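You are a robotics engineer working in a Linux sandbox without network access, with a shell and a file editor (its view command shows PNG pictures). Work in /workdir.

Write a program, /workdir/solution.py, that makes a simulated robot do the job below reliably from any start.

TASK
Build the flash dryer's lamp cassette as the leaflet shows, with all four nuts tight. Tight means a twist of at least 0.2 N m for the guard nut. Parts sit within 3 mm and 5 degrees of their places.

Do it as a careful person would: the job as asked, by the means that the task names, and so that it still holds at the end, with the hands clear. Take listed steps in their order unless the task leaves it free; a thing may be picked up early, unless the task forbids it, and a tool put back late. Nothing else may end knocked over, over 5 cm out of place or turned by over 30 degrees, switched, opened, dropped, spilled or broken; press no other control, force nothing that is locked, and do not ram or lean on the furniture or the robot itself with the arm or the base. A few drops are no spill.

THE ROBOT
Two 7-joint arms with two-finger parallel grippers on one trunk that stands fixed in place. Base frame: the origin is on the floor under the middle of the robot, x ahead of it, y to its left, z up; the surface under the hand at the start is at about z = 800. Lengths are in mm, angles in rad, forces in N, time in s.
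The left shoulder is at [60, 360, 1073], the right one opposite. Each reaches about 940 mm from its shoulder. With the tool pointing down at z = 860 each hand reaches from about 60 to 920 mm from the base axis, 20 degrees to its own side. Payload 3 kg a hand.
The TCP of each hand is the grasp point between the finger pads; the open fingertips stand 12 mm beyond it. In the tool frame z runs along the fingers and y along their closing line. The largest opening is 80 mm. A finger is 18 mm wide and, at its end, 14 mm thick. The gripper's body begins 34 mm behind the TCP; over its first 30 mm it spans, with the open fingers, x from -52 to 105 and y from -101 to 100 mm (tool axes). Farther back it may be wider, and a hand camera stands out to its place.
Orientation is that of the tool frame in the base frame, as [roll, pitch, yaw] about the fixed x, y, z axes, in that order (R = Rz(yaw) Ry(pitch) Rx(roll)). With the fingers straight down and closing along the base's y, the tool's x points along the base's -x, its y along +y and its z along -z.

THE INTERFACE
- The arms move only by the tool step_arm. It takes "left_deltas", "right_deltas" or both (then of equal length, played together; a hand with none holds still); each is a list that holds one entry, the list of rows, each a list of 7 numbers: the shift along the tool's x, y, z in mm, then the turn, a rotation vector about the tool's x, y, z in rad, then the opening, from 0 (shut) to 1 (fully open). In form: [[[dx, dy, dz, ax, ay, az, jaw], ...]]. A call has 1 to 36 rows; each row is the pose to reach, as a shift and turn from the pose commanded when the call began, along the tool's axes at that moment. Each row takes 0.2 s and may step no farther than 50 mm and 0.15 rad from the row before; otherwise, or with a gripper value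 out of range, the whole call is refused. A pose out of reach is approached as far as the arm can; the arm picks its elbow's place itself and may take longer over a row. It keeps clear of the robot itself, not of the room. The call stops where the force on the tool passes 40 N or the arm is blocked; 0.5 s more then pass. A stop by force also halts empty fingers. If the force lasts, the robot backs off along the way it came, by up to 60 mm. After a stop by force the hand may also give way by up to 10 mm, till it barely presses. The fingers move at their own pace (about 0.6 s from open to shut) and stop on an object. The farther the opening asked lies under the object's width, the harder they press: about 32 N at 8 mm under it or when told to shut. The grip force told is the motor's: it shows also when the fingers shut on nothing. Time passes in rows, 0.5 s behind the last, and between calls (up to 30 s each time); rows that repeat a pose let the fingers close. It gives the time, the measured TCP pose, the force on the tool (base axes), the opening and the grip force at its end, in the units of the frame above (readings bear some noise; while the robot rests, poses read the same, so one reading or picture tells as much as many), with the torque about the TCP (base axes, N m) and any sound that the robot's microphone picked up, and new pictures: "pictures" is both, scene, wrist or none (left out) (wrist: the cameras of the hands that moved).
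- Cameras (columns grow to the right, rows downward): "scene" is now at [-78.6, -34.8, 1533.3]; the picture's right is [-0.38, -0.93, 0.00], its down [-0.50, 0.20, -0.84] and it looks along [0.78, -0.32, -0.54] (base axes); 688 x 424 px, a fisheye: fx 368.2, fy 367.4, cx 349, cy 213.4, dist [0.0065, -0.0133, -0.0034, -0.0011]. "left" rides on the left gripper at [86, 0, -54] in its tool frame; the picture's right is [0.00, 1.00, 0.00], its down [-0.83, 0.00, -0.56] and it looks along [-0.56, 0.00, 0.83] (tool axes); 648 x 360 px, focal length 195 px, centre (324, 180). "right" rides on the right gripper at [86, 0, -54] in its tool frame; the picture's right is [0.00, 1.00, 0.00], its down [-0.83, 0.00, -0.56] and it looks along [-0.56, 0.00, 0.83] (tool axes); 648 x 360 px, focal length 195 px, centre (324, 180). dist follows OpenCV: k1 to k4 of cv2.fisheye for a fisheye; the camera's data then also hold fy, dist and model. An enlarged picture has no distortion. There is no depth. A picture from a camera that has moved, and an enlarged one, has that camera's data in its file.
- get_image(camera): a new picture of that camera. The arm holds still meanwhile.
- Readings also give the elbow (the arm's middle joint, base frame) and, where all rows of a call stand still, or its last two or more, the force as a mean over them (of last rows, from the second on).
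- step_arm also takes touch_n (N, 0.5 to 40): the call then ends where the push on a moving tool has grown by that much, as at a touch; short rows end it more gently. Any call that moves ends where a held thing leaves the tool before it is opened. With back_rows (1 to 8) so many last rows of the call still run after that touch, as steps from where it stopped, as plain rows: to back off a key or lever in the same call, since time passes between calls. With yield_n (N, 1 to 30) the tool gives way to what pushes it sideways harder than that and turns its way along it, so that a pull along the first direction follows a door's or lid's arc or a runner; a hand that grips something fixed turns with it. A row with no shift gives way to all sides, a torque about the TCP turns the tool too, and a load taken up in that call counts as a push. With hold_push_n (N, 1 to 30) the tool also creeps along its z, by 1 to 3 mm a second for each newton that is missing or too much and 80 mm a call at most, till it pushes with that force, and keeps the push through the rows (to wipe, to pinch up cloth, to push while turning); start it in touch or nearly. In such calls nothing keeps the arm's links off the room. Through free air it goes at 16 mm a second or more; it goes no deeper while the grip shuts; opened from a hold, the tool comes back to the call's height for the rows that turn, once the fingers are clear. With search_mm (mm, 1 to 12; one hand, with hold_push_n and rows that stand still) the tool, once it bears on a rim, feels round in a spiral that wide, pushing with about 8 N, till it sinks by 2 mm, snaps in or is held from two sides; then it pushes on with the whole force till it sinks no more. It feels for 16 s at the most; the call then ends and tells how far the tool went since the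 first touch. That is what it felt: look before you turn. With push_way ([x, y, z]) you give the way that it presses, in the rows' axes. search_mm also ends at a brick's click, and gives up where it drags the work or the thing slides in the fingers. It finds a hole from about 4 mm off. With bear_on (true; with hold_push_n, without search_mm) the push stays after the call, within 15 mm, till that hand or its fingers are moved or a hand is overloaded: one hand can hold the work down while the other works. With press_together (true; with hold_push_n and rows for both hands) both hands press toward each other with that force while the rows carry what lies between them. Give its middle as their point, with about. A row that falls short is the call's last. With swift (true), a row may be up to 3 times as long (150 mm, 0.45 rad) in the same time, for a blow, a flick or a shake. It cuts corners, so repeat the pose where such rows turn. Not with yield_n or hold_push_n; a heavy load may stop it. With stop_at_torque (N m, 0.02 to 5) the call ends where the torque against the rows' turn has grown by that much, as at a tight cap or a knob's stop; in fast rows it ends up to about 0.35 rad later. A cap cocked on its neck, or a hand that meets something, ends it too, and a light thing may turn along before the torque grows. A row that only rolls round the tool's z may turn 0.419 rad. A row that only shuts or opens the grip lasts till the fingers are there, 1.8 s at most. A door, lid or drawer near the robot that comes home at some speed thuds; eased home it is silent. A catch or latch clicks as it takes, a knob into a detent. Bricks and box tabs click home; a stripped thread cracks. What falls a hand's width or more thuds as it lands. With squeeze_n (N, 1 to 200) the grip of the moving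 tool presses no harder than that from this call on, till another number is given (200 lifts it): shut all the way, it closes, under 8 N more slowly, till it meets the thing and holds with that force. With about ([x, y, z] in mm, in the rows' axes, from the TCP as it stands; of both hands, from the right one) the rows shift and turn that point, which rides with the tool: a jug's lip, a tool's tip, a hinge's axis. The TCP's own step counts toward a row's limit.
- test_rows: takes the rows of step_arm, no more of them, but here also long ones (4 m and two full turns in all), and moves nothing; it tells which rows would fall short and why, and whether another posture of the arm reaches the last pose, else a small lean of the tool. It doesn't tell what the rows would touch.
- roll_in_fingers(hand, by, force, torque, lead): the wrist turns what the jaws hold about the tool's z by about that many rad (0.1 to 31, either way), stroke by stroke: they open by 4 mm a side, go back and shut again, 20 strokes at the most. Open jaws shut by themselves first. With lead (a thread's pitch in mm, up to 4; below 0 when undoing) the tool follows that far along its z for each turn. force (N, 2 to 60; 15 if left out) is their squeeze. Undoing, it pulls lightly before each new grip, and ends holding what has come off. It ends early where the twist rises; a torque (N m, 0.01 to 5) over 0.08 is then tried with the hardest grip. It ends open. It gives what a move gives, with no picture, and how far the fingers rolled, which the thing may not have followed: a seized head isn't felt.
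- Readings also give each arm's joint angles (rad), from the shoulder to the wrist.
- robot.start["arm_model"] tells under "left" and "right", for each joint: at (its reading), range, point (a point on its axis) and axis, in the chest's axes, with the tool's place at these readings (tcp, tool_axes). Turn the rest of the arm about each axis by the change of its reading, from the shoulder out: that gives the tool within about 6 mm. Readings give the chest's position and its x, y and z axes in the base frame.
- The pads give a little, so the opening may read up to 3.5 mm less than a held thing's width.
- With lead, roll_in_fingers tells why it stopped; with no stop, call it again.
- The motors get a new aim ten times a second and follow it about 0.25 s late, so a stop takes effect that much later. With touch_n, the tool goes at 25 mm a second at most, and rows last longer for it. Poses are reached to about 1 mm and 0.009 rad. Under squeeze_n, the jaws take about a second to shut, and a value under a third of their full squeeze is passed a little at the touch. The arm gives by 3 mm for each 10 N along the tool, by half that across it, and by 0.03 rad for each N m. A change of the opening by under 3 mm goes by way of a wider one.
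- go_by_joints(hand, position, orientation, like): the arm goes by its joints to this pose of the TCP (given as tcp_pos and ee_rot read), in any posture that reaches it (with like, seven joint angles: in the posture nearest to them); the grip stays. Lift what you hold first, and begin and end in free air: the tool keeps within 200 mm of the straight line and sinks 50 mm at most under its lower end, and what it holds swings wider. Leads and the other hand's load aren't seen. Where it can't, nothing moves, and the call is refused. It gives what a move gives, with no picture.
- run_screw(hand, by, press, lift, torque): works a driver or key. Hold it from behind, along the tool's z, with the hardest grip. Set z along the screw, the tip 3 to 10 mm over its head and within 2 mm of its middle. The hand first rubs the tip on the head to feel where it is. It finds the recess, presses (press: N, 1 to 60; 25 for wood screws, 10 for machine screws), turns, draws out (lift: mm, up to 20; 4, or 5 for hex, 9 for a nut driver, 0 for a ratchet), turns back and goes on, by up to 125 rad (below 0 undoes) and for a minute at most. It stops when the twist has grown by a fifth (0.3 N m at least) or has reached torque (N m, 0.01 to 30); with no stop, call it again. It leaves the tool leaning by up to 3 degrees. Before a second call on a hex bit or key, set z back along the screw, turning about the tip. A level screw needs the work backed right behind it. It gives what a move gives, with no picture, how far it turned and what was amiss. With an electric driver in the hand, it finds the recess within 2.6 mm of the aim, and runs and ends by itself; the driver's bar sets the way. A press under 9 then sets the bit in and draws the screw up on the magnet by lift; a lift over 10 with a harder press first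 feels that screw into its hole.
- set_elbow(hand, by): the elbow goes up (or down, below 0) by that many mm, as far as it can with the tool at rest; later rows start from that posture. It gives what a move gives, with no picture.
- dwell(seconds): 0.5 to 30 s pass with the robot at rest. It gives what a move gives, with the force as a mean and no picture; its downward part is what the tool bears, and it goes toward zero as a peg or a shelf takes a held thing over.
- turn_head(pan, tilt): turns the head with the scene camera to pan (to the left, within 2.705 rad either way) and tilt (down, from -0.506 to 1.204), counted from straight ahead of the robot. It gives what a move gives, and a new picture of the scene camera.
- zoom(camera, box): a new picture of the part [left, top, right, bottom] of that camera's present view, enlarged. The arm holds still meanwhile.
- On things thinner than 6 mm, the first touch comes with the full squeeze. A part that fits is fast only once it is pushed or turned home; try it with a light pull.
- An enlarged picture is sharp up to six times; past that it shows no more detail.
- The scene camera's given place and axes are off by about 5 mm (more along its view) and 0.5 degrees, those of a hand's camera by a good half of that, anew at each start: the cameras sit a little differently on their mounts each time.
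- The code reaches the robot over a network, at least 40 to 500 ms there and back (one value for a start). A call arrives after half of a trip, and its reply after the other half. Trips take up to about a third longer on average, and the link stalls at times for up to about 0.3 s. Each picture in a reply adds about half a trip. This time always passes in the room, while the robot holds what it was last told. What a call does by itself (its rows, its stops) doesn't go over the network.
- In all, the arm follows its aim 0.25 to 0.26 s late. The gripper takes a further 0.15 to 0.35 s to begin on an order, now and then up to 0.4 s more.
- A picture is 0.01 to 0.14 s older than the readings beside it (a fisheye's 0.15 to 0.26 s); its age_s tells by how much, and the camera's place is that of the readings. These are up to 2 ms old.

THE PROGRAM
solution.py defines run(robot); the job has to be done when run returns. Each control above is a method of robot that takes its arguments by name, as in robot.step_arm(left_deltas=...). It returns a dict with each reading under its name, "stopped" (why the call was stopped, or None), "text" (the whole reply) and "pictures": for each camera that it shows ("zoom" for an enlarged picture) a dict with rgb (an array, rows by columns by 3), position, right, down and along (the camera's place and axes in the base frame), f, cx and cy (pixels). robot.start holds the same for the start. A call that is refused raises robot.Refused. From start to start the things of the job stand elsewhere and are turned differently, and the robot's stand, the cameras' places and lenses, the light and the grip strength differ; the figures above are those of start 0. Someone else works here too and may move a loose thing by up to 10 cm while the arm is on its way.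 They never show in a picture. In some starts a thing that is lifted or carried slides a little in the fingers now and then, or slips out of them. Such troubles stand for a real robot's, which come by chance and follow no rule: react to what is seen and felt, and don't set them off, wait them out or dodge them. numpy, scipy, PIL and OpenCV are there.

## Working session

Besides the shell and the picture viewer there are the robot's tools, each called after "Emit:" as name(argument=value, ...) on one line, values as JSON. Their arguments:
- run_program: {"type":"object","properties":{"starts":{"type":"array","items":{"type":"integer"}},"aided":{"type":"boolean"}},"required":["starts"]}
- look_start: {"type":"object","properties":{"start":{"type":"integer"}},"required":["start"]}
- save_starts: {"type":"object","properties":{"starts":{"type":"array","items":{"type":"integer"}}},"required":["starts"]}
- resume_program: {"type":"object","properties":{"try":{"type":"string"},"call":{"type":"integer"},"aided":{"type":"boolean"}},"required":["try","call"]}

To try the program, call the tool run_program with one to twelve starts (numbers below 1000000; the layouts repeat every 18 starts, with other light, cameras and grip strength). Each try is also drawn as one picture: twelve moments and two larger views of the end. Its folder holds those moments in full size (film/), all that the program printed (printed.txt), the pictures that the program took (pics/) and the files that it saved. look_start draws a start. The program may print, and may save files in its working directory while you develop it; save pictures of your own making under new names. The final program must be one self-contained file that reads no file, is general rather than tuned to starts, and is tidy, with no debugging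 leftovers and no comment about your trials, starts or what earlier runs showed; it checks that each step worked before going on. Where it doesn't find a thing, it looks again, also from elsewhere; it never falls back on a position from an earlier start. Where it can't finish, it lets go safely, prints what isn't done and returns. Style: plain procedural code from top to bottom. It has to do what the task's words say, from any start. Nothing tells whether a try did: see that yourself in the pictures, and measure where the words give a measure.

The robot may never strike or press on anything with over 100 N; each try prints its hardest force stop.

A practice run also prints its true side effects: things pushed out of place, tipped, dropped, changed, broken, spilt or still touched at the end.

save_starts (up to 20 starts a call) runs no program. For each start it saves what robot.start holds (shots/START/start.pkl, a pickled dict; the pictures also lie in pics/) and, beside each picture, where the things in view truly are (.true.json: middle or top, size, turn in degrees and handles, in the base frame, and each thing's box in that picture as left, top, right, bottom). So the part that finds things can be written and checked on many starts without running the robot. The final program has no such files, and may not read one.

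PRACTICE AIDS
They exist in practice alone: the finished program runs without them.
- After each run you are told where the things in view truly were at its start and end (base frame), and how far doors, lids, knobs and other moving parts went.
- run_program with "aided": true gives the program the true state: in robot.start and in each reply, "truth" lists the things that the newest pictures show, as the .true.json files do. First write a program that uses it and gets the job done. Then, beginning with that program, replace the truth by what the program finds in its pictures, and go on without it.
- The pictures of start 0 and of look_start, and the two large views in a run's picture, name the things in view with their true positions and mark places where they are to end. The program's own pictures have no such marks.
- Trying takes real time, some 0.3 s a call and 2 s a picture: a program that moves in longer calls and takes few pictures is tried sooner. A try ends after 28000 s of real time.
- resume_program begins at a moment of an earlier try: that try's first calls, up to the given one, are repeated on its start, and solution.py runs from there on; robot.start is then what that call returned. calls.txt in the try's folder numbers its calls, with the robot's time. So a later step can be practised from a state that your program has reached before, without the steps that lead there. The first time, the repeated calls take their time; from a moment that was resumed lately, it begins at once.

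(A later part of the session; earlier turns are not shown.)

```bash
cd /workdir && cat src/a_geom.py src/b_models.py
```

```text
"""Build the lamp cassette: saddles, lamps, keeper bars, guard, nuts.

Lengths are in mm, angles in rad. A pose is a 4 x 4 matrix in the base frame.
Parts are found by fitting the edges of their models to the pictures.
"""
import itertools

import cv2
import numpy as np
from scipy.spatial.transform import Rotation

X, Y, UP = np.eye(3)
DEG = np.pi / 180


# ---------------------------------------------------------------- poses

def pose(place=(0, 0, 0), turn=(0, 0, 0)):
    """The pose with this place and this rotation vector."""
    T = np.eye(4)
    T[:3, :3] = cv2.Rodrigues(np.array(turn, float))[0]
    T[:3, 3] = place
    return T


def pose_of_axes(place, y, z):
    """The pose with this z axis, and its y axis as near to y as it can be."""
    z = unit(z)
    x = unit(np.cross(y, z))
    T = np.eye(4)
    T[:3] = np.column_stack([x, np.cross(z, x), z, place])
    return T


def unit(v):
    v = np.asarray(v, float)
    return v / np.maximum(np.linalg.norm(v, axis=-1, keepdims=True), 1e-9)


def inverse(T):
    return np.linalg.inv(T)


def carry(T, points):
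    return np.asarray(points, float) @ T[:3, :3].T + T[:3, 3]


def shifted(T, by):
    return pose(by) @ T


def raised(T, by):
    return shifted(T, by * UP)


def turned(T, turn, about=None):
    """T turned by a rotation vector of the base frame, about a point or its own place."""
    about = T[:3, 3] if about is None else about
    return pose(about, turn) @ shifted(T, -about)


def turn_of(T):
    return Rotation.from_matrix(T[:3, :3]).as_rotvec()


def yaw_of(T):
    return np.arctan2(T[1, 0], T[0, 0])


def angle_between(a, b):
    return np.arccos(np.clip(unit(a) @ unit(b), -1, 1))


def wrapped(angle):
    return (angle + np.pi) % (2 * np.pi) - np.pi


def turn_between(A, B):
    return np.linalg.norm(turn_of(inverse(A) @ B))


def distance(A, B):
    return np.linalg.norm(A[:3, 3] - B[:3, 3])


def turns_about(axis, degrees):
    return np.array([pose(turn=angle * DEG * axis) for angle in degrees])


def products(first, second):
    """Each pose of the first list times each of the second."""
    return (np.array(first)[:, None] @ second).reshape(-1, 4, 4)


def between(A, B, share):
    """The pose at this share of the straight way from A to B."""
    T = A @ pose(turn=share * turn_of(inverse(A) @ B))
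    T[:3, 3] = A[:3, 3] + share * (B[:3, 3] - A[:3, 3])
    return T


# ---------------------------------------------------------------- models

def block(x, y, z):
    """A box, given by its span along each axis."""
    return np.sort(np.array([x, y, z], float), axis=1).T


def span(middle, width):
    return middle - width / 2, middle + width / 2


def rod(start, end, radius):
    return np.array(start, float), np.array(end, float), radius


def loop(corners):
    corners = np.array(corners, float)
    return list(zip(corners, np.roll(corners, -1, axis=0)))


def prism_lines(corners, along):
    corners = np.array(corners, float)
    return loop(corners) + loop(corners + along) + [(c, c + along) for c in corners]


def block_lines(box):
    (x0, y0, z0), (x1, y1, z1) = box
    return prism_lines([(x0, y0, z0), (x1, y0, z0), (x1, y1, z0), (x0, y1, z0)], (0, 0, z1 - z0))


def ring(middle, axis, radius, count=24):
    axes = pose_of_axes(middle, np.roll(axis, 1), axis)
    a = np.arange(count) * 2 * np.pi / count
    return carry(axes, radius * np.column_stack([np.cos(a), np.sin(a), 0 * a]))


def along_lines(lines, step):
    """Points spread along the lines, and the line's direction at each."""
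    points, ways = [np.zeros((0, 3))], [np.zeros((0, 3))]
    for a, b in lines:
        count = max(1, round(np.linalg.norm(b - a) / step))
        points.append(a + np.outer((np.arange(count) + 0.5) / count, b - a))
        ways.append(np.tile(unit(b - a), (count, 1)))
    return np.vstack(points), np.vstack(ways)


def model(lines=(), blocks=(), rods=(), step=1.5):
    """Sharp edges to look for, and solids that hide edges and stand in the hand's way."""
    points, ways = along_lines(lines, step)
    outline = [line for box in blocks for line in block_lines(box)]
    for start, end, radius in rods:
        outline += prism_lines(ring(start, unit(end - start), radius, 12), end - start)
    skin = np.vstack([along_lines(outline, 2)[0], [start for start, _ in outline]])
    return dict(points=points, ways=ways, blocks=list(blocks), rods=list(rods), step=step,
                skin=skin, radius=np.linalg.norm(skin, axis=1).max())


def cloud(blocks, step):
    """Points all over the faces of some boxes."""
    faces = []
    for low, high in blocks:
        lines = [np.linspace(a, b, int((b - a) / step) + 2) for a, b in zip(low, high)]
        grid = np.array(list(itertools.product(*lines)))
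        faces.append(grid[((grid == low) | (grid == high)).any(1)])
    return np.vstack(faces)


def first_hit(shape, points, way):
    """At which share of its way from each point a ray meets the model's solids (inf: never)."""
    hit = np.full(len(points), np.inf)
    steep = np.where(abs(way) < 1e-9, 1e-9, way).T
    spans = []
    for low, high in shape["blocks"]:
        a, b = (low + 0.1 - points).T / steep, (high - 0.1 - points).T / steep
        spans.append((np.minimum(a, b, order="C").max(0), np.maximum(a, b, order="C").min(0)))
    for start, end, radius in shape["rods"]:
        axis, length = unit(end - start), np.linalg.norm(end - start)
        at, rate = (points - start) @ axis, way @ axis + 1e-9
        off, drift = points - start - np.outer(at, axis), way - np.outer(rate, axis)
        square = (drift * drift).sum(1) + 1e-9
        nearest = -(off * drift).sum(1) / square
        half = nearest ** 2 - ((off * off).sum(1) - (0.98 * radius - 0.1) ** 2) / square
        half = np.sqrt(np.maximum(half, 0))
        a, b = (0.1 - at) / rate, (length - 0.1 - at) / rate
        spans.append((np.maximum(nearest - half, np.minimum(a, b)), np.minimum(nearest + half, np.maximum(a, b))))
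    for enter, leave in spans:
        enter = np.maximum(enter, 0)
        hit = np.where(enter < np.minimum(leave, 1), np.minimum(hit, enter), hit)
    return hit


def disc(radius):
    return cv2.getStructuringElement(cv2.MORPH_ELLIPSE, (2 * radius + 1, 2 * radius + 1))


# The bench frame lies in the middle of the cassette's plate, on its top face.
BOARD_TOP, TABLE_TOP, TABLE_HEIGHT = -8.0, -20.0, 800.0
PITCH, ROW = 38.0, 88.0
TAB_TOP, POST_TOP, STUD_TOP = 8.3, 24.2, 49.4
LANES = [k * PITCH for k in (1.5, 0.5, -0.5, -1.5)]
CORNERS = [(ROW, ROW), (-ROW, -ROW), (ROW, -ROW), (-ROW, ROW)]
BOARD = block((-161.3, 178), (-388, 388), (TABLE_TOP, BOARD_TOP))
TABLE = block((-206, 600), (-494, 494), (TABLE_TOP - 20, TABLE_TOP))


def cassette_model():
    plate = block((-104, 104), (-114, 114), (BOARD_TOP, 0))
    lines = block_lines(plate)[4:8] + block_lines(block((-78, 78), (-72, 72), (0, 0)))[:4]
    blocks, rods = [], []
    for side in (-1, 1):
        blocks.append(block((96 * side, 104 * side), (-70, 70), (0, 11.2)))
        blocks += [block(span(x, 11.8), span(ROW * side, 3.4), (0, TAB_TOP)) for x in LANES]
    lines += [line for box in blocks for line in block_lines(box)]
    for x, y in CORNERS:
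        corners = [(x + 7 * np.cos(a), y + 7 * np.sin(a), 0) for a in np.arange(6) * np.pi / 3]
        lines += prism_lines(corners, (0, 0, POST_TOP)) + loop(ring((x, y, STUD_TOP), UP, 2.1, 6))
        rods.append(rod((x, y, POST_TOP), (x, y, STUD_TOP), 3))
        blocks += [block(span(x, a), span(y, b), (0, POST_TOP)) for a, b in ((7, 12.1), (12, 3.5))]
    return model(lines, blocks + [plate], rods, step=2.5)


def jig_model():
    """The table and the board with its corner stops, lamp rack and rests for the bars."""
    blocks = [BOARD]
    for a, b in itertools.product((-1, 1), repeat=2):
        blocks.append(block((79 * a, 114.5 * a), (114.5 * b, 124.5 * b), (BOARD_TOP, -1)))
        blocks.append(block((104.5 * a, 114.5 * a), (89 * b, 114.5 * b), (BOARD_TOP, -1)))
        blocks.append(block(span(-128, 26), span(260 * a + 60 * b, 8), (BOARD_TOP, 0)))
    for y in (260 - ROW, 260 + ROW):
        blocks.append(block((29, 167), span(y, 10), (BOARD_TOP, 4)))
        blocks += [block(span(98 + x + d, 6), span(y, 10), (4, 10)) for x in LANES for d in (-8.7, 8.7)]
    return model([line for box in blocks for line in block_lines(box)[4:8]], blocks + [TABLE], step=3)


def saddle_model():
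    """The groove runs along x; the slot for the tab lies across it, underneath."""
    profile = [(-12, -12), (12, -12), (12, 12), (5.4, 12), (5.4, 0.8), (-5.4, 0.8), (-5.4, 12), (-12, 12)]
    lines = prism_lines([(-10, y, z) for y, z in profile], (20, 0, 0))
    lines += block_lines(block((-2.4, 2.4), (-6.7, 6.7), (-12, 0)))[:4]
    blocks = [block((-10, 10), y, (-12, top)) for y, top in (((-12, 12), 0.8), ((5.4, 12), 12), ((-12, -5.4), 12))]
    return model(lines, blocks)


def lamp_model():
    lines = [line for at in (-100, -76.3, 76.3, 100) for line in loop(ring(at * X, X, 5, 16))]
    return model(lines, rods=[rod(-76 * X, 76 * X, 6.5), rod(76 * X, 100 * X, 5), rod(-100 * X, -76 * X, 5)], step=2.5)


def bar_model():
    body = block((-100, 100), (-9, 9), (-5, 5))
    holes = [line for x in (-ROW, ROW) for z in (-5, 5) for line in loop(ring((x, 0, z), UP, 3.7, 16))]
    return model(block_lines(body) + holes, [body], step=2.5)


def guard_model():
    """The rails run along x, the wires and the handle along y."""
    blocks = [block((-100, 100), span(y, 18), (-10, -2)) for y in (-ROW, ROW)]
    blocks += [block(span(k * PITCH, 4), (-79, 79), (-6, -2)) for k in (-2, -1, 1, 2)]
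    blocks.append(block((-6, 6), (-79, 79), (-10, 10)))
    holes = [line for x, y in CORNERS for line in loop(ring((x, y, -2), UP, 4, 16))]
    return model([line for box in blocks for line in block_lines(box)] + holes, blocks, step=4)


def nut_model():
    """A knurled head above a narrower collar."""
    rims = ((8, 13, 40), (-3, 13, 40), (-8, 9.5, 28), (8, 3.2, 12), (-8, 3.2, 12))
    lines = [line for z, radius, count in rims for line in loop(ring(z * UP, UP, radius, count))]
    return model(lines, rods=[rod(-3 * UP, 8 * UP, 13), rod(-8 * UP, -3 * UP, 9.5)])


def leaflet_model():
    """The frame lies in the middle of the lower edge, with z up the sheet."""
    sheet = block((0, 4), (-210, 210), (0, 300))
    return model(loop([(0, -210, 0), (0, 210, 0), (0, 210, 300), (0, -210, 300)]), [sheet], step=6)


def finger_blocks(gap):
    steps = (((-7, 12), 0, 14.5, 18), ((-14, -7), 5, 20, 19), ((-36, -14), 5, 26, 21))
    return [block(span(0, width), (side * (gap / 2 + inner), side * (gap / 2 + outer)), z)
            for side in (-1, 1) for z, inner, outer, width in steps]


HAND_BLOCKS = [block((-22, 22), (-101, 101), (-60, -34)), block((-32, 32), (-104, 104), (-125, -60)),
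               block((-53, -28), (-22, 22), (-90, -44)), block((66, 108), (-15, 15), (-85, -44)),
               block((30, 70), (-7, 7), (-100, -68))]
CASSETTE, JIG, BOARD_ALONE, LEAFLET = cassette_model(), jig_model(), model(blocks=[BOARD]), leaflet_model()
SHAPES = dict(saddle=saddle_model(), lamp=lamp_model(), bar=bar_model(), guard=guard_model(), nut=nut_model())
HALF_TURNS = turns_about(UP, (0, 180))
SYMMETRIES = dict(saddle=HALF_TURNS, guard=HALF_TURNS, nut=turns_about(UP, range(0, 360, 10)),
                  bar=products(HALF_TURNS, turns_about(X, (0, 180))),
                  lamp=products(HALF_TURNS, turns_about(X, range(0, 360, 5))))

# The parts' places in the bench frame, in the leaflet's order, and how far each part slides down to get there.
SEATS = ([("saddle", pose((x, y, 12), 90 * DEG * UP)) for y in (ROW, -ROW) for x in LANES]
         + [("lamp", pose((x, 0, 17.8), 90 * DEG * UP)) for x in LANES]
         + [("bar", pose((0, y, 29.1))) for y in (ROW, -ROW)]
         + [("guard", pose((0, 0, 44.1)))]
         + [("nut", pose((x, y, 50))) for x, y in CORNERS])
ENTRY = dict(saddle=8.3, lamp=11.2, bar=25.3, guard=15.3, nut=7.4)
```

```bash
cd /workdir && cat src/h_work.py src/g_plan.py
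```

```text
# ---------------------------------------------------------------- handling the parts

SQUEEZE = dict(saddle=200, lamp=22, bar=200, guard=200, nut=200)
LEAD, TIGHT = 1.0, 0.33


def is_holding(job, hand):
    return abs(reading(job, hand, "finger_gap") - job["held"]["width"] + 1) < 4


def held_pose(job, hand):
    return tool_now(job, hand) @ inverse(job["held"]["grip"])


def back_off(job, hand, opening=None):
    now = tool_now(job, hand)
    follow(job, hand, [shifted(now, rise * pad_upward(now)) for rise in (4, 10, 18, 28)], opening)


def approach(job, plan):
    """Look at the part from high above and again from close by. Tells whether it is there."""
    hand, part = plan["hand"], plan["part"]
    believed = part["pose"][:3, 3]
    for height in (100, 35):
        tool = shifted(plan["tool"], part["pose"][:3, 3] - believed)
        travel(job, hand, raised(tool, height), plan["opening"])
        if not check_part(job, hand, part, rough=height == 100):
            return False
    return True


def pick_up(job, plan):
    """Grip a part and lift it a little. Tells whether it is in the hand."""
    hand, part, tool = plan["hand"], plan["part"], plan["tool"]
    above = shifted(tool, 18 * pad_upward(tool))
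    now = tool_now(job, hand)
    if np.linalg.norm((now - above)[:2, 3]) > 6 or turn_between(now, tool) > 0.12:
        if not travel(job, hand, above, plan["opening"]):
            return False
    job["openings"][hand] = plan["opening"]
    if feel_to(job, hand, above):
        feel_to(job, hand, tool)
    trace('  at part', (tool_now(job, hand) - tool)[:3, 3], reading(job, hand, 'contact_force'))
    if distance(tool_now(job, hand), tool) < 3:
        set_fingers(job, hand, SHUT, squeeze_n=SQUEEZE[part["kind"]])
        miss = inverse(tool) @ tool_now(job, hand)
        part.update(grip=plan["grip"]["pose"] @ pose(miss[:3, 3] * (1, 0, 1)), width=plan["grip"]["width"])
        job["held"] = part
        if is_holding(job, hand) and feel_to(job, hand, raised(tool, 10), 15) and is_holding(job, hand):
            trace('  holding', reading(job, hand, 'finger_gap'), reading(job, hand, 'gripper_force'), reading(job, hand, 'contact_force'))
            forget(job, part)
            return True
        job["held"] = None
        feel_to(job, hand, tool)
        set_fingers(job, hand, plan["opening"])
    back_off(job, hand)
    job["surveyed"] = False
    return False


def let_go(job, hand, opening, place):
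    """Open the fingers, draw them out, and see how the part has come to lie."""
    part = job["held"]
    set_fingers(job, hand, opening)
    back_off(job, hand)
    part.update(pose=place, views=[])
    job["held"] = None
    job["parts"].append(part)
    return check_part(job, hand, part, rough=not is_seated(job, part))


def settled(job, kind, T):
    """The pose into which a part falls back when it is set down on the board with a tilt."""
    axis = T[:3, abs(T[2, :3]).argmax()]
    axis = axis * np.sign(axis[2])
    skin = carry(T, SHAPES[kind]["skin"])
    return turned(T, unit(np.cross(axis, UP)) * angle_between(axis, UP), skin[skin[:, 2].argmin()])


def set_aside(job, hand, place):
    """Lower the held part till it touches the board, and let go. Tells whether it got there."""
    part = job["held"]
    feel_to(job, hand, raised(place, -3) @ part["grip"], 5)
    trace('  aside', (held_pose(job, hand) - place)[:3, 3])
    if held_pose(job, hand)[2, 3] - place[2, 3] > 8:
        return False
    let_go(job, hand, part["width"] + 2 * RELEASE_GAP, settled(job, part["kind"], place))
    return True


def slide_home(job, hand, place):
    """Lower the held part into its seat, feeling for the way in. Tells whether it got to the bottom."""
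    part = job["held"]

    def short():
        trace('  short', (held_pose(job, hand) - place)[:3, 3], reading(job, hand, 'contact_force'))
        return held_pose(job, hand)[2, 3] - place[2, 3]

    for _ in range(3):
        feel_to(job, hand, raised(place, -2) @ part["grip"])
        if short() < 1.2 or not is_holding(job, hand):
            break
        step_rows(job, hand, [np.zeros(6)] * 2, hold_push_n=8, search_mm=2.5,
                  push_way=(-tool_now(job, hand)[2, :3]).tolist())
        if short() > ENTRY[part["kind"]] - 2:
            break
    return short() < 1.2 and is_holding(job, hand)


def insert(job, hand, place):
    """Put the held part in its seat, and let go. Tells whether it went in."""
    part = job["held"]
    kind, entry = part["kind"], ENTRY[part["kind"]]
    on_bench = inverse(job["bench"]) @ place
    if not feel_to(job, hand, raised(place, entry + 4) @ part["grip"]) or not is_holding(job, hand):
        return False
    check_grip(job, hand)
    place = job["bench"] @ on_bench
    feel_to(job, hand, raised(place, entry + 1.5) @ part["grip"])
    if not (start_nut if kind == "nut" else slide_home)(job, hand, place):
        return False
    place = raised(job["bench"] @ on_bench, entry if kind == "nut" else 0)
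    if let_go(job, hand, part["width"] + RELEASE_GAP, place) and is_seated(job, part):
        part["pose"] = place
    return True


def deliver(job, hand, seat):
    """Bring the held part to the seat, or else to a free spot on the board."""
    part = job["held"]
    for attempt in range(7):
        if not is_holding(job, hand):
            print("a", part["kind"], "slipped out of the fingers")
            job.update(held=None, surveyed=False)
            return
        ground = terrain(job)
        put = put_in(job, ground, hand, seat, part["grip"], part["width"]) if seat and attempt < 4 else None
        put = put or put_aside(job, ground, hand, part["kind"], part["grip"], part["width"])
        if not put:
            break
        trace(' put', put['seat'] is not None, put['place'], put['cost'])
        on_bench = inverse(job["bench"]) @ put["place"]
        if not travel(job, hand, put["place"] @ part["grip"]) or not is_holding(job, hand):
            continue
        check_grip(job, hand)
        place = job["bench"] @ on_bench
        tool = place @ part["grip"]
        if (turn_between(tool, tool_now(job, hand)) < 0.1
                and room_for_hand(job, ground, hand, tool, part["width"] + RELEASE_GAP) > -0.5
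                and (insert if put["seat"] else set_aside)(job, hand, place)):
            return
    raise RuntimeError(f"there is no place to put the {part['kind']}")


def fill_seat(job, seat):
    """Make one move toward filling a seat. Loose parts that lie on the cassette come first."""
    loose = [part for part in job["parts"] if not is_seated(job, part)]
    in_the_way = [part for part in loose if (abs(carry(
        inverse(job["bench"]) @ part["pose"], SHAPES[part["kind"]]["skin"])[:, :2]) < 102).all(1).any()]
    parts = in_the_way or [part for part in loose if part["kind"] == seat[0]]
    plan = best_move(job, parts, SIDES, seat)
    if not plan:
        raise RuntimeError(f"no {seat[0]} can be gripped")
    trace('PLAN', plan['hand'], plan['part']['kind'], plan['part']['pose'], plan['tool'], plan['opening'], plan['seat'] is not None, plan['cost'])
    hand, part = plan["hand"], plan["part"]
    use_hand(job, hand)
    if approach(job, plan) and not is_seated(job, part):
        plan = best_move(job, [part], [hand], seat, tool_now(job, hand))
        trace(' replan', plan and (plan['tool'], inverse(plan['grip']['pose']), plan['opening'], plan['seat'] is not None, plan['cost']))
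        if plan and pick_up(job, plan):
            deliver(job, hand, plan["seat"])
        else:
            part["tries"] += 1


# ---------------------------------------------------------------- turning the nuts

def turn_nut(job, hand, stud, angle, pace, **options):
    """Turn the hand clockwise about a stud, sinking with the thread. Tells whether nothing stopped it."""
    now = tool_now(job, hand)
    upright = now[2, 2] < -0.999
    axis, about = (UP, np.zeros(3)) if upright else (-now[2, :3], carry(inverse(now), stud))
    count = int(abs(angle) / (pace if upright else min(pace, 0.14))) + 1
    rows = [[*(axis * a * LEAD / (2 * np.pi)), *(axis * a)] for a in np.linspace(0, angle, count + 1)[1:]]
    return step_rows(job, hand, rows, **options, **({} if upright else dict(about=about.tolist())))


def start_nut(job, hand, place):
    """Set the held nut on its stud and turn it till the thread takes it. Tells whether it holds."""
    part = job["held"]
    on_bench = inverse(job["bench"]) @ raised(place, ENTRY["nut"])
    for _ in range(4):
        if feel_to(job, hand, raised(job["bench"] @ on_bench, -4) @ part["grip"], 4.5) or not is_holding(job, hand):
            return False
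        check_grip(job, hand, (job["bench"] @ on_bench)[2, 3])
        top = job["bench"] @ on_bench
        trace('  nut off', (held_pose(job, hand) - top)[:3, 3], reading(job, hand, 'contact_force'))
        if distance(held_pose(job, hand), top) < 1:
            break
        follow(job, hand, [raised(tool_now(job, hand), 2), raised(top, 2) @ part["grip"]])
    turn_nut(job, hand, top[:3, 3], 120 * DEG, 0.2, hold_push_n=3, push_way=(-tool_now(job, hand)[2, :3]).tolist())
    now = tool_now(job, hand)
    holds = not feel_to(job, hand, raised(now, 4), 6) and is_holding(job, hand)
    trace('  pull', holds, (tool_now(job, hand) - now)[:3, 3], reading(job, hand, 'contact_force'))
    return holds


def best_stroke(job, nut):
    """The hand, the tool pose and the angle with which a nut on its stud is best turned."""
    ground, best = terrain(job, nut), (-np.inf, None, None, 0)
    yaws = range(0, -360, -10)
    for hand, pitch in itertools.product(SIDES, (0, -10, 10, -15, 15, -20, 20, -30, 30)):
        grip = raised(DOWN, 2.5) @ pose(turn=pitch * DEG * Y) @ pose((0, 0, -4 - abs(pitch) / 7))
        tools = pose((*nut["pose"][:2, 3], level(job, 50))) @ turns_about(UP, yaws) @ grip
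        fine = np.isfinite(strain(job, hand, tools)) & [room_for_hand(job, ground, hand, T, 36) > 1 for T in tools]
        for first in range(len(yaws)):
            angle = (np.roll(fine, -first).argmin() - 1) * 10 * DEG
            worth = angle - abs(pitch) / 20 - (pitch != 0) + (hand == job["hand"]) / 2
            if angle > 0.5 and worth > best[0]:
                best = (worth, hand, raised(tools[first], nut["pose"][2, 3] - level(job, 50)), angle)
    if best[1] is None:
        raise RuntimeError("a nut is out of reach")
    return best[1:]


def tighten(job, nut):
    """Run a nut down with a light grip, stroke by stroke, and pull it tight with a firm one."""
    hand, tool, angle = best_stroke(job, nut)
    trace('TIGHTEN', hand, tool, angle)
    use_hand(job, hand)
    travel(job, hand, tool, 36)
    grip = inverse(nut["pose"]) @ tool
    follow_bench(job, [hand_view(job, hand, carry(job["bench"], CASSETTE["skin"]), 5)], [])
    snug = False
    for _ in range(int(60 / angle) + 4):
        stud = nut["pose"][:3, 3]
        feel_to(job, hand, nut["pose"] @ grip)
        if abs(set_fingers(job, hand, SHUT if snug else 21, squeeze_n=200) - 25) > 4:
            break
        before = posture(job, hand, tool_now(job, hand))[1]
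        if snug:
            snug = not turn_nut(job, hand, stud, min(angle, 1.0), 0.03, stop_at_torque=TIGHT)
            nut["tight"] = snug and reading(job, hand, "wrist_torque")[2] > 0.26
        else:
            snug = not turn_nut(job, hand, stud, angle, 0.4, stop_at_torque=0.13)
        done = before - posture(job, hand, tool_now(job, hand))[1]
        trace('  stroke', snug, done, tool_now(job, hand), reading(job, hand, 'wrist_torque'), reading(job, hand, 'contact_force'), reading(job, hand, 'gripper_force'))
        nut["pose"] = raised(nut["pose"], -min(done * LEAD / (2 * np.pi), stud[2] - level(job, 50)))
        set_fingers(job, hand, 36)
        if nut.get("tight"):
            break
        turn_nut(job, hand, stud, -done, 0.4)
    back_off(job, hand, 36)


# ---------------------------------------------------------------- the job

def prepare(job):
    """Clear the view, find the cassette and set the cameras right."""
    for hand in ("right", "left"):
        go_by_joints(job, hand, parking_pose(hand))
    locate_bench(job)
    for hand in ("right", "left"):
        if not (calibrate_hand(job, hand) or calibrate_hand(job, hand)):
            raise RuntimeError(f"the {hand} hand's camera does not show the cassette")
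    calibrate_scene(job)
    locate_leaflet(job)
    job["fixed"] = fixed_heights(job)


def build(job):
    """Fill the seats in their order, looking the bench over after each kind of part; then tighten the nuts."""
    stage = None
    for _ in range(90):
        trace_state(job)
        seats = open_seats(job)
        slack = [nut for nut in parts_of(job, "nut") if not nut.get("tight")]
        due = seats[0][0] if seats else "nut" if slack else "last look"
        if due != stage or not job["surveyed"]:
            stage = due
            survey(job)
        elif seats:
            fill_seat(job, seats[0])
        elif slack:
            tighten(job, slack[-1])
        else:
            return
    raise RuntimeError("too many moves went wrong")


def run(robot):
    job = {"robot": robot, "readings": dict(robot.start), "scene picture": robot.start["pictures"]["scene"],
           "offsets": {hand: np.zeros(3) for hand in SIDES}, "openings": {hand: WIDEST for hand in SIDES},
           "corrections": {camera: np.zeros(9) for camera in ("scene", *SIDES)}, "board tints": {},
           "parts": [], "hand": None, "held": None, "surveyed": False}
    try:
        prepare(job)
        build(job)
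    except (RuntimeError, robot.Refused) as trouble:
        print("stopped:", trouble)


# ---------------------------------------------------------------- choosing grips and places

def grips_of(kind, closings, middle, pitches, depths, slides=(0,), shifts=(0,)):
    """Tool poses in a part's frame, each with its width and its cost.

    The fingers close along one of the closings and reach the middle at one of the depths (best first).
    Slides run along the part, shifts across the fingers.
    """
    hand = model(blocks=[box + [[-4], [4]] for box in HAND_BLOCKS])
    grips = []
    for number, ((closing, width), pitch) in enumerate(itertools.product(closings, pitches)):
        square = pose_of_axes(middle, closing, X if closing[2] else -UP)
        for depth, slide, shift in itertools.product(depths, slides, shifts):
            T = square @ pose((slide, 0, 0), (0, pitch * DEG, 0)) @ pose((shift, 0, -depth))
            skin = carry(inverse(T), SHAPES[kind]["skin"])
            if kind in SMALL or np.isinf(first_hit(hand, skin, np.tile(200 * UP, (len(skin), 1)))).all():
                cost = ((depth - depths[0]) / 4) ** 2 + (slide / 30) ** 2 + abs(shift) / 4
                grips.append(dict(pose=T, width=width, cost=cost, family=(number, slide)))
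    return grips


ALL_ROUND = range(0, 360, 5)
GRIPS = dict(
    saddle=grips_of("saddle", [(X, 20), (Y, 24), (UP, 24), (-UP, 24)], (0, 0, 0), ALL_ROUND, (7, 10, 14),
                    shifts=(0, -4, 4)),
    nut=grips_of("nut", [(Y, 26)], (0, 0, 2.5), ALL_ROUND, (4, 6, 8, 10), shifts=(0, -3, 3)),
    lamp=grips_of("lamp", [(Y, 13)], (0, 0, 0), range(-40, 41, 5), (4, 7, 8.5), range(-60, 61, 15)),
    bar=grips_of("bar", [(Y, 18)], (0, 0, 0), range(-30, 31, 5), (8.5, 10.5), range(-40, 41, 10))
    + grips_of("bar", [(UP, 10)], (0, 0, 0), range(60, 121, 10), (6, 9)),
    guard=grips_of("guard", [(X, 12)], (0, 0, 4), range(-35, 36, 5), (2, 5), range(-30, 31, 15)))
HAND_CORNERS = cloud(HAND_BLOCKS, 300)
FINGER_CORNERS = cloud(finger_blocks(0.01)[::3], 300)
SETTING_TURNS = products(turns_about(UP, range(0, 360, 15)), DOWN @ turns_about(Y, range(-45, 46, 5)))
RELEASE_GAP, DETOUR_COST = 7.0, 5.0


def rough_costs(job, ground, hand, tools, gap):
    """The strain of tool poses; inf also where a corner of the hand would lie in the ground."""
    costs = strain(job, hand, tools)
    fine = np.isfinite(costs)
    corners = np.vstack([FINGER_CORNERS + np.sign(FINGER_CORNERS) * (0, gap / 2, 0), HAND_CORNERS])
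    points = corners @ tools[fine][:, :3, :3].transpose(0, 2, 1) + tools[fine][:, None, :3, 3]
    costs[fine] += np.where(headroom(job, ground, points, 2).min(1) > 1, 0, np.inf)
    return costs


def cheapest_first(costs):
    return np.argsort(costs)[:np.isfinite(costs).sum()]


def free_spots(job, ground):
    """Some points of the board that have room around them and that both hands reach, with their costs."""
    bare = abs(ground[0] - level(job, BOARD_TOP)) < 1.5
    room = cv2.distanceTransform(bare.astype(np.uint8), cv2.DIST_L2, 5)[::5, ::5]
    points = np.moveaxis(np.mgrid[0:MAP_SIZE[0]:5, 0:MAP_SIZE[1]:5], 0, -1) + job["bench"][:2, 3] + MAP_CORNER
    far = np.max([np.linalg.norm(points - shoulder(job, hand)[:2], axis=2) for hand in SIDES], axis=0)
    costs = np.where(room > 15, np.maximum(50 - room, 0) / 6 + np.maximum(far - 760, 0) / 20 + far / 1000, np.inf)
    spots = []
    while len(spots) < 6 and np.isfinite(costs.min()):
        cell = peak(-costs)
        spots.append((np.append(points[cell], level(job, BOARD_TOP)), costs[cell]))
        costs[np.linalg.norm(points - points[cell], axis=2) < 50] = np.inf
    return spots


def put_aside(job, ground, hand, kind, grip, width):
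    """The best way to set a held part down on the board, as near to upright as it can be, or None."""
    turns = SETTING_TURNS @ pose(turn=-turn_of(grip))
    ups = turns[:, 2, :3]
    tips = np.arccos(np.minimum(abs(ups).max(1), 1))
    steady = tips < (26 if kind in SMALL else 4) * DEG
    turns, costs = turns[steady], (6 * (1 - np.round(ups[:, 2])) + (tips / (20 * DEG)) ** 2)[steady]
    turns[:, 2, 3] = -(SHAPES[kind]["skin"] @ turns[:, 2, :3].T).min(0)
    if "spots" not in ground:
        ground["spots"] = free_spots(job, ground)
    places = products([pose(point) for point, _ in ground["spots"]], turns)
    costs = np.add.outer([cost for _, cost in ground["spots"]], costs).ravel()
    costs += rough_costs(job, ground, hand, places @ grip, width + 2 * RELEASE_GAP)
    for k in cheapest_first(costs):
        below = carry(places[k], SHAPES[kind]["skin"]) * (1, 1, 0) + level(job, BOARD_TOP) * UP
        if (headroom(job, ground, below, 12).min() > -1.5 and headroom(job, ground, below, -3).max() < 1.5
                and room_for_hand(job, ground, hand, places[k] @ grip, width + 2 * RELEASE_GAP) > 1):
            return dict(place=places[k], seat=None, cost=costs[k] + DETOUR_COST)
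    return None


def put_in(job, ground, hand, seat, grip, width):
    """The best way to put a held part in its seat, or None. A nut must also be turned there."""
    places = job["bench"] @ seat[1] @ SYMMETRIES[seat[0]]
    turns = turns_about(UP, (0, -40, -80, -120) if seat[0] == "nut" else (0,))
    tools = places[:, None] @ turns @ grip
    costs = 2 * rough_costs(job, ground, hand, tools, width + RELEASE_GAP).mean(1)
    for k in cheapest_first(costs):
        if all(room_for_hand(job, ground, hand, T, width + RELEASE_GAP) > 1 for T in tools[k]):
            return dict(place=places[k], seat=seat, cost=costs[k])
    return None


def best_pick(job, ground, hand, tools, costs, widths):
    """The cheapest of these tool poses with room for the open fingers: its cost, pose and opening."""
    best = (np.inf, None, None)
    for k in cheapest_first(costs):
        for spare, extra in ((14, 0), (10, 0.4), (6, 1.5)):
            gaps = (widths[k] + spare, min(widths))
            if costs[k] + extra < best[0] and all(room_for_hand(job, ground, hand, tools[k], g) > 1 for g in gaps):
                best = (costs[k] + extra, tools[k], gaps[0])
    return best


def plan_move(job, ground, hand, part, seat, limit, near=None):
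    """The best way under a limit of cost for a hand to bring a part to the seat or, without one, aside.

    A saddle may be gripped askew: it turns as the fingers shut. A grip like the pose near is preferred.
    """
    kind, grips = part["kind"], GRIPS[part["kind"]]
    skews = np.array((0, -12, 12, -24, 24) if kind == "saddle" else (0,)) * DEG
    lies = products([turned(part["pose"], skew * UP) for skew in skews], SYMMETRIES[kind])
    skews = np.repeat(abs(skews), len(SYMMETRIES[kind]))
    tools = lies @ np.array([grip["pose"] for grip in grips])[:, None]
    costs = rough_costs(job, ground, hand, tools, max(grip["width"] for grip in grips))
    costs += np.add.outer([grip["cost"] for grip in grips], 6 * skews) + 2 * part["tries"] + 0.5 * (hand != job["hand"])
    if near is not None:
        costs += 0.3 * np.linalg.norm(tools[..., :3, 0] - near[:3, 0], axis=-1)
    best, served = None, set()
    for k in cheapest_first(costs.min(1)):
        grip = grips[k]
        if costs[k].min() + (0 if seat else DETOUR_COST) >= limit:
            break
        if grip["family"] in served:
            continue
        if seat:
            put = put_in(job, ground, hand, seat, grip["pose"], grip["width"])
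        else:
            put = put_aside(job, ground, hand, kind, grip["pose"], grip["width"])
        if put:
            cost, tool, opening = best_pick(job, ground, hand, tools[k], costs[k], grip["width"] + 20 * skews)
            if cost < costs[k].min() + 0.5:
                served.add(grip["family"])
            if cost + put["cost"] < limit:
                limit = cost + put["cost"]
                best = dict(hand=hand, part=part, tool=tool, opening=opening, grip=grip, seat=seat, cost=limit)
    return best


def best_move(job, parts, hands, seat, near=None):
    """The best move of any of these parts toward a seat, straight or by way of the board, or None."""
    grounds = [terrain(job, part) for part in parts]
    best = None
    for goal in (seat, None):
        for (part, ground), hand in itertools.product(zip(parts, grounds), hands):
            if goal is None or goal[0] == part["kind"]:
                best = plan_move(job, ground, hand, part, goal, best["cost"] if best else np.inf, near) or best
    return best
```

```bash
cd /workdir && cat src/e_arm.py src/f_look.py
```

```text
# ---------------------------------------------------------------- the arms

SIDES = dict(left=1, right=-1)
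DOWN = pose(turn=(0, np.pi, 0))
WIDEST, SHUT = 80.0, 0.0
WRIST_BACK, WRIST_ASIDE, FULL_STRETCH, MOST_TWIST = 207.0, 88.0, 715.0, 150 * DEG
FINGER_POINTS, HAND_POINTS = cloud(finger_blocks(0.01), 4.5), cloud(HAND_BLOCKS, 10)
WRIST_POINTS = np.vstack([ring((0, y, 0), (0, 1, 0), 58, 18) for y in range(-120, 121, 12)])
CLEARANCE = 20.0


def tool_pose(place, yaw=0.0, lean=(0, 0, 0)):
    """The tool pointing down with this yaw, then leaning by a level rotation vector."""
    return pose(place, lean) @ pose(turn=yaw * UP) @ DOWN


def pad_upward(T):
    """The steepest way up that runs along the finger pads."""
    return unit(UP - T[:3, 1] * T[2, 1])


def shoulder(job, hand):
    return np.add(job["readings"]["chest position"], (60, 360 * SIDES[hand], 0))


def arm_span(job, hand, tools):
    return tools[..., :3, 3] - WRIST_BACK * tools[..., :3, 2] - shoulder(job, hand)


def posture(job, hand, tools):
    """For tool poses: how far the arm is stretched, and the last joint from the middle of its range."""
    x, y, z = np.einsum("...i,...ij->j...", arm_span(job, hand, tools), tools[..., :3, :3])
    return np.hypot(np.hypot(x, y) - WRIST_ASIDE, z), wrapped(np.arctan2(-y, -x) + SIDES[hand] * np.pi / 4)


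def strain(job, hand, tools):
    """How awkward tool poses are for an arm; inf for those it cannot take."""
    stretch, twist = posture(job, hand, tools)
    lean = np.arccos(np.clip(-tools[..., 2, 2], -1, 1))
    cost = (lean / 0.5) ** 2 + np.maximum((stretch - FULL_STRETCH) / 20 + 1, 0) ** 2 + (twist / MOST_TWIST) ** 6
    return np.where((stretch < FULL_STRETCH) & (abs(twist) < MOST_TWIST) & (lean < 51 * DEG), cost, np.inf)


def room_for_hand(job, ground, hand, T, gap, margin=2):
    """The least height of fingers, hand and wrist over the ground."""
    outward = pose_of_axes(T[:3, 3], np.cross(T[:3, 2], arm_span(job, hand, T)), T[:3, 2])
    body = np.vstack([carry(T, HAND_POINTS), carry(outward, WRIST_POINTS - (WRIST_ASIDE, 0, WRIST_BACK))])
    fingers = carry(T, FINGER_POINTS + np.sign(FINGER_POINTS) * (0, gap / 2, 0))
    return min(headroom(job, ground, fingers, margin).min(), headroom(job, ground, body, max(margin, 5)).min() - 2)


def call(job, control, **arguments):
    """Use one of the robot's controls and keep the readings."""
    reply = getattr(job["robot"], control)(**arguments)
    job["readings"].update(reply)
    trace_call(job, control, arguments, reply)
    return reply


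def reading(job, hand, name):
    return np.array(job["readings"][hand + "_" + name])


def tool_now(job, hand):
    """The tool's pose, in the terms in which its camera's pose is given."""
    turn = Rotation.from_euler("xyz", reading(job, hand, "ee_rot")).as_rotvec()
    return pose(reading(job, hand, "tcp_pos") + job["offsets"][hand], turn)


def steps(A, B, stride):
    """The rows of the straight way from A to B."""
    count = int(max(distance(A, B) / stride, turn_between(A, B) / 0.12)) + 1
    return [between(A, B, k / count) for k in range(1, count + 1)]


def step_rows(job, hand, rows, opening=None, **options):
    """Run rows of shifts and turns. Tells whether the tool got through unstopped."""
    if opening is not None:
        job["openings"][hand] = opening
    rows = [[*map(float, row), job["openings"][hand] / WIDEST] for row in rows]
    return not call(job, "step_arm", **{hand + "_deltas": [rows]}, **options)["stopped"]


def follow(job, hand, poses, opening=None, **options):
    """Move the tool through the poses, a row each. Tells whether it got through unstopped."""
    for first in range(0, len(poses), 36):
        rows = inverse(tool_now(job, hand)) @ poses[first:first + 36]
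        if not step_rows(job, hand, [[*T[:3, 3], *turn_of(T)] for T in rows], opening, **options):
            return False
    return True


def set_fingers(job, hand, opening, **options):
    step_rows(job, hand, [np.zeros(6)], opening, **options)
    return reading(job, hand, "finger_gap")


def feel_to(job, hand, T, force=6.0):
    """Move slowly and straight to a pose. Tells whether the tool got there without a touch."""
    return follow(job, hand, steps(tool_now(job, hand), T, 5.0), touch_n=force)


def bearing(job, hand, T):
    """A tool pose as place, yaw and lean. The yaw counts whole turns as the wrist has to."""
    lean = unit(np.cross(-UP, T[:3, 2])) * angle_between(-UP, T[:3, 2])
    x, y, _ = arm_span(job, hand, T)
    rough = np.arctan2(y, x) + posture(job, hand, T)[1] - SIDES[hand] * np.pi / 4
    return np.array([*T[:3, 3], rough + wrapped(yaw_of(pose(turn=-lean) @ T @ DOWN) - rough), *lean])


def through(stops, stride=40.0):
    """The rows that lead through some bearings."""
    tools = []
    for a, b in zip(stops, stops[1:]):
        way = b - a
        count = int(max(np.linalg.norm(way[:3]) / stride, (abs(way[3]) + np.linalg.norm(way[4:])) / 0.125)) + 1
        tools += [tool_pose(at[:3], at[3], at[4:]) for at in np.linspace(a, b, count + 1)[1:]]
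    return tools


def safe_height(job, ground, hand, T):
    """How high the tool must be at this place for hand and load to pass over everything."""
    gap = max(job["openings"][hand], reading(job, hand, "finger_gap"))
    room = room_for_hand(job, ground, hand, T, gap, 12)
    if job["held"]:
        load = carry(T @ inverse(job["held"]["grip"]), SHAPES[job["held"]["kind"]]["skin"])
        room = min(room, headroom(job, ground, load, 12).min())
    return max(T[2, 3] + CLEARANCE - room, level(job, 50))


def travel(job, hand, goal, opening=None):
    """Take the tool over everything on the bench to the goal, or to a safe height above it."""
    if opening is not None:
        job["openings"][hand] = opening
    ground, now = terrain(job), tool_now(job, hand)
    ways = []
    for retreat in (0, 60, 120, 180):
        stops = np.array([bearing(job, hand, T) for T in (now, now, goal, goal)])
        stops[1:3, 0] = np.minimum(stops[1:3, 0], stops[:, 0].max() - retreat)
        stops[:, 2] = np.maximum(stops[:, 2], max(safe_height(job, ground, hand, T) for T in through(stops, 16)))
        stretch = posture(job, hand, np.array(through(stops)))[0].max()
        ways.append((stops[:, 2].mean() + retreat / 3 + 20 * max(stretch - FULL_STRETCH, 0), stops))
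    stops = min(ways, key=lambda way: way[0])[1]
    top, over = raised(now, stops[0, 2] - now[2, 3]), raised(goal, stops[3, 2] - goal[2, 3])
    end = raised(goal, max(safe_height(job, ground, hand, goal) - goal[2, 3], 0))
    trace('  travel', hand, now, '->', end, 'at', stops[:, 2], stops[:, 0])
    arrived = follow(job, hand, steps(now, top, 25) + through(stops) + steps(over, end, 20) + [end])
    return arrived and distance(tool_now(job, hand), end) < 12 and turn_between(tool_now(job, hand), end) < 0.1


def go_by_joints(job, hand, T):
    try:
        call(job, "go_by_joints", hand=hand, position=T[:3, 3].tolist(),
             orientation=Rotation.from_matrix(T[:3, :3]).as_euler("xyz").tolist())
    except job["robot"].Refused:
        follow(job, hand, through([bearing(job, hand, tool_now(job, hand)), bearing(job, hand, T)]))


def parking_pose(hand):
    return tool_pose((380, 640 * SIDES[hand], 1080))


def use_hand(job, hand):
    """Let this hand (or none) work over the bench; the other one waits at its side."""
    if job["hand"] not in (hand, None):
        travel(job, job["hand"], parking_pose(job["hand"]))
    job["hand"] = hand


# ---------------------------------------------------------------- looking

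MOUNT = pose_of_axes((86.2, 0, -54), (-0.8273, 0, -0.5617), (-0.5617, 0, 0.8273))
MOUNT_LEEWAY = (4, 4, 4, 0.008, 0.008, 0.008, 0.005, 0.003, 0.003)
TILES = [(-90, 370), (-90, -370), (170, 310), (170, -310), (-90, 120), (-90, -120), (130, 0)]
LOOKOUTS = [("left", 130, 330), ("left", 140, 80), ("left", -110, 330), ("left", -90, 80),
            ("right", 140, -100), ("right", 130, -330), ("right", -110, -330), ("right", -90, -100)]


def corrected(view, x):
    """A view with corrections to its camera's place, turn, focal length and centre."""
    return dict(view, pose=view["pose"] @ pose(x[:3], x[3:6]), f=view["f"] * (1 + x[6]),
                centre=view["centre"] + view["f"] * x[7:9])


def zoom(job, camera, middle, height):
    """A view of the part of a camera's picture around this pixel."""
    size = np.array(job["robot"].start["pictures"][camera]["rgb"].shape[1::-1])
    box = np.round(np.multiply(min(height, size[1]), (1 if camera == "scene" else size[0] / size[1], 1)))
    corner = np.clip(np.round(middle - box / 2), 0, size - box)
    picture = call(job, "zoom", camera=camera, box=[int(v) for v in (*corner, *(corner + box))])["pictures"]["zoom"]
    view = dict(rgb=picture["rgb"], pose=pose_of_axes(picture["position"], picture["down"], picture["along"]),
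                f=picture["f"], centre=np.array([picture["cx"], picture["cy"]]) - 0.5,
                fingers=[], slopes={}, board=job["board tints"].get(camera))
    if camera in SIDES:
        view["tool"] = view["pose"] @ inverse(MOUNT)
        own = finger_blocks(reading(job, camera, "finger_gap") - 1) + HAND_BLOCKS[:1]
        view["fingers"] = [(model(blocks=own), view["tool"])]
        job["offsets"][camera] += 0.3 * (view["tool"] - tool_now(job, camera))[:3, 3]
    trace_view(job, camera, view)
    return corrected(view, job["corrections"][camera])


def hand_view(job, hand, points, margin):
    """A view of these points and margin mm around them from a hand's camera."""
    whole = job["robot"].start["pictures"][hand]
    camera = dict(pose=tool_now(job, hand) @ MOUNT, f=whole["f"], centre=np.array([whole["cx"], whole["cy"]]))
    camera = corrected(camera, job["corrections"][hand])
    around = np.vstack([points + margin * way for way in (*np.eye(3), *-np.eye(3))])
    pixels = np.clip(project(camera, around), 0, whole["rgb"].shape[1::-1])
    width, height = np.ptp(pixels, axis=0)
    return zoom(job, hand, (pixels.min(0) + pixels.max(0)) / 2, max(height, width / 1.8, 60))


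def scene_view(job, point, height):
    """A view around a point from the scene camera, this many pixels high."""
    whole = job["scene picture"]
    local = carry(inverse(pose_of_axes(whole["position"], whole["down"], whole["along"])), point)
    lens = np.array([[whole["f"], 0, whole["cx"]], [0, whole["fy"], whole["cy"]], [0, 0, 1]])
    middle = cv2.fisheye.distortPoints((local[:2] / local[2])[None, None], lens, np.array(whole["dist"]))
    return zoom(job, "scene", middle[0, 0], height)


def face(job, point):
    x, y, z = point - job["scene picture"]["position"]
    reply = call(job, "turn_head", pan=float(np.arctan2(y, x)), tilt=float(np.arctan2(-z, np.hypot(x, y))))
    job["scene picture"] = reply["pictures"]["scene"]
    call(job, "dwell", seconds=0.5)


def locate_bench(job):
    """Find cassette and leaflet roughly, with the scene camera."""
    for x, y in ((700, -50), (700, 250), (700, -350), (550, 0)):
        face(job, np.array([x, y, TABLE_HEIGHT]))
        view = scene_view(job, (x, y, TABLE_HEIGHT), 300)
        job["bench"] = find_bench(view)
        if job["bench"] is not None:
            job["board tints"]["scene"] = board_tint(job, view)
            face(job, job["bench"][:3, 3])
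            if locate_leaflet(job):
                return
    raise RuntimeError("the cassette and its leaflet are not to be seen")


def locate_leaflet(job):
    leaflet = find_leaflet(job, scene_view(job, carry(job["bench"], (330, 0, 100)), 200))
    if leaflet is not None:
        job["leaflet"] = leaflet
        job["fixed"] = fixed_heights(job)
    return leaflet is not None


def within_reach(job, hand, place, spin, lean):
    """A tool pose at this place or nearer, spun from the arm's plane and leaning away from the shoulder."""
    outward = unit((place - shoulder(job, hand)) * (1, 1, 0))
    T = tool_pose(place, np.arctan2(outward[1], outward[0]) + spin, lean * np.cross(outward, UP))
    while posture(job, hand, T)[0] > FULL_STRETCH - 20:
        T = shifted(T, -5 * outward)
    return T


def calibrate_hand(job, hand):
    """Look at the cassette from all sides, and fit how the camera sits and where the cassette is."""
    use_hand(job, hand)
    middle = job["bench"][:3, 3]
    outward = unit((middle - shoulder(job, hand)) * (1, 1, 0))
    views = []
    for spin, lean, short in ((85, 0, 10), (0, 25, 90), (-90, 0, 10), (-180, 25, 20)):
        T = within_reach(job, hand, middle - short * outward + 125 * UP, spin * SIDES[hand] * DEG, lean * DEG)
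        travel(job, hand, T, WIDEST)
        views.append(hand_view(job, hand, carry(job["bench"], CASSETTE["skin"]), 8))
    rough = search(views, CASSETTE, [job["bench"]], lattice(((3, 0, 0), 8), ((0, 3, 0), 8)), 6)[0]

    def bench_at(x):
        return rough @ pose(x[9:12], x[12] * UP)

    x = adjust(lambda x: [(corrected(view, x), CASSETTE, bench_at(x)) for view in views],
               (*MOUNT_LEEWAY, 6, 6, 2, 0.02), (8, 7, 6, 5, 4, 3, 2, 1.5, 1, 1))
    views = [corrected(view, x) for view in views]
    trace('calibrated', hand, x[:3], x[3:9] * 1000, bench_at(x), [agreement([v], CASSETTE, bench_at(x)) for v in views])
    if agreement(views, CASSETTE, bench_at(x))[0] < 0.4:
        return False
    job["corrections"][hand], job["bench"] = x[:9], bench_at(x)
    job["board tints"][hand] = np.median([board_tint(job, view) for view in views], axis=0)
    return True


def scene_views(job):
    use_hand(job, None)
    return [scene_view(job, carry(job["bench"], (x, y, 0)), 112) for x, y in TILES]


def calibrate_scene(job):
    """Fit how the scene camera sits, now that the hands have measured where the cassette is."""
    use_hand(job, None)
    view = scene_view(job, job["bench"][:3, 3], 112)
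    rough = search([view], CASSETTE, [job["bench"]], lattice((2 * X, 18), (2 * Y, 14)), 3)[0]
    seen, expected = (project(view, T[:3, 3]) for T in (rough, job["bench"]))
    first = np.zeros(9)
    first[3:5] = (seen - expected)[::-1] * (1, -1) / view["f"]
    job["corrections"]["scene"] = first + adjust(lambda x: [(corrected(view, first + x), CASSETTE, job["bench"])],
                                                 (5, 5, 8, 0.01, 0.01, 0.01, 0.005, 0.001, 0.001), (5, 3, 2, 1.5, 1))
    trace('scene', job['corrections']['scene'][:3], job['corrections']['scene'][3:] * 1000, agreement([corrected(view, job['corrections']['scene'])], CASSETTE, job['bench']))


def all_found(job):
    return len(job["parts"]) == len(SEATS)


def survey(job):
    """Bring the list of parts up to date: from the scene camera, and from above for what that misses."""
    views = scene_views(job)
    built = [kind for kind in SHAPES if any(is_seated(job, part) for part in parts_of(job, kind))]
    for part in job["parts"]:
        if part["kind"] in built[:-1] and is_seated(job, part):
            continue
        shape, others = SHAPES[part["kind"]], obstacles(job, part["pose"], part)
        near = showing(views, shape, part["pose"])
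        if near and agreement(near, shape, part["pose"], others)[1] > 25:
            T = refine(near, shape, part["pose"], (1, 1, 0.3, 0.003, 0.003, 0.01), (2.5, 1.5, 1), others)
            if not is_there(near, part["kind"], T, others):
                forget(job, part)
    find_parts(job, views)
    for hand, x, y in LOOKOUTS:
        if not all_found(job):
            use_hand(job, hand)
            travel(job, hand, within_reach(job, hand, carry(job["bench"], (x, y, 180)), 0, 0), WIDEST)
            middles = carry(job["bench"], list(itertools.product((x - 65, x + 65), (y - 60, y + 60), [0])))
            find_parts(job, [hand_view(job, hand, middle, 90) for middle in middles])
    job["surveyed"] = True


def refit(job, part, views, rough):
    """Fit a part's pose to views, the newest last. Tells whether that one shows the part there."""
    kind, T = part["kind"], part["pose"]
    shape, others = SHAPES[kind], obstacles(job, T, part)
    leeway = FREE if kind in SMALL else (3, 3, 3, 0.03, 0.03, 0.1)
    if rough:
        sight = pose_of_axes(T[:3, 3], Y, T[:3, 3] - views[0]["pose"][:3, 3])[:3, :3].T
        turns = [turned(T, k * DEG * UP) for k in ((0,) if kind in SMALL else (0, -1.5, 1.5, -3, 3))]
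        T = search(views, shape, turns, lattice(*zip(2 * sight, (3, 3, 12))), 2, others)[0]
    T = refine(views, shape, T, leeway, (2.5, 1.8, 1.2, 0.8), others)
    if rough and kind in SMALL:
        lies = products(turns_about(X, (0, 90, 180, 270)), turns_about(UP, (0, 90) if kind == "saddle" else (0,)))
        lies = [*lies, *products(turns_about(Y, (90, 270)), turns_about(UP, (0, 90)))]
        T = best_refined(views, shape, T @ lies, leeway, others)
    trace('  refit', kind, part['pose'], '->', T)
    part["pose"], part["views"] = T, views[-1:]
    return is_there(views[-1:], kind, T, others)


def check_part(job, hand, part, rough):
    """Look at a part with a hand's camera. If it is not there, it is struck off the list."""
    kind, T = part["kind"], part["pose"]
    views = [hand_view(job, hand, carry(T, SHAPES[kind]["skin"]), 28 if rough else 14)]
    if refit(job, part, part["views"] + views, rough):
        return True
    forget(job, part)
    if kind in SMALL:
        T = fit_small(job, terrain(job), views, kind, T[:3, 3])
    else:
        T = fit_long(job, terrain(job), views, kind, T[:3, 3], yaw_of(T))
    if is_there(views, kind, T, obstacles(job, T)):
        part["pose"] = T
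        job["parts"].append(part)
        return True
    job["surveyed"] = False
    return False


def check_grip(job, hand, height=None):
    """Fit how the held part sits in the fingers, and where the cassette under it is by now.

    height is that of the part's middle, if a touch has told it.
    """
    part = job["held"]
    kind, shape = part["kind"], SHAPES[part["kind"]]
    skin = carry(tool_now(job, hand) @ inverse(part["grip"]), shape["skin"])
    views = [hand_view(job, hand, np.vstack([skin, skin - 25 * UP]), 12)]
    if kind not in SMALL:
        views.append(hand_view(job, hand, carry(tool_now(job, hand), [(0, 0, 20), (100, 0, 20)]), 12))
    tool = views[-1]["tool"]
    frame = pose_of_axes(tool[:3, 3], tool[:3, 1], pad_upward(tool))
    T = tool @ inverse(part["grip"])
    if height is not None:
        T = raised(T, height - T[2, 3])
    pitches = [turned(T, k * (4 if kind in SMALL else 1.5) * DEG * tool[:3, 1], tool[:3, 3]) for k in range(-6, 7)]
    shifts = lattice((frame[:3, 0], 12), (frame[:3, 2], 8 if height is None else 0))
    leeway = (2, 0.5, 2 if height is None else 0.05, 0.01, 0.1, 0.01)
    fits = [refine(views, shape, start, leeway, (2, 1.5, 1, 0.6), frame=frame)
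            for start in (T, search(views, shape, pitches, shifts, 1)[0])]
    T = max(fits, key=lambda fit: merit(views, shape, fit, ()))
    trace('  grip', inverse(part['grip']), '->', inverse(tool) @ T, inverse(tool) @ fits[0])
    if is_there(views, kind, T, ()):
        part["grip"] = inverse(T) @ tool
    follow_bench(job, views, [(shape, T)])


def follow_bench(job, views, others):
    """The board can creep on the table: fit the cassette anew, and move what is built with it."""
    others = others + [(SHAPES[part["kind"]], part["pose"]) for part in job["parts"]]
    bench = refine(views, CASSETTE, job["bench"], (0.5, 0.5, 0.01, 1e-4, 1e-4, 0.001), (2, 1.2, 0.8), others)
    trace('  bench', (bench - job['bench'])[:3, 3], yaw_of(bench) * 1000, agreement(views, CASSETTE, bench, others))
    if agreement(views, CASSETTE, bench, others)[0] > 0.35:
        for part in [part for part in job["parts"] if is_seated(job, part)]:
            part["pose"] = bench @ inverse(job["bench"]) @ part["pose"]
        job["bench"] = bench
```

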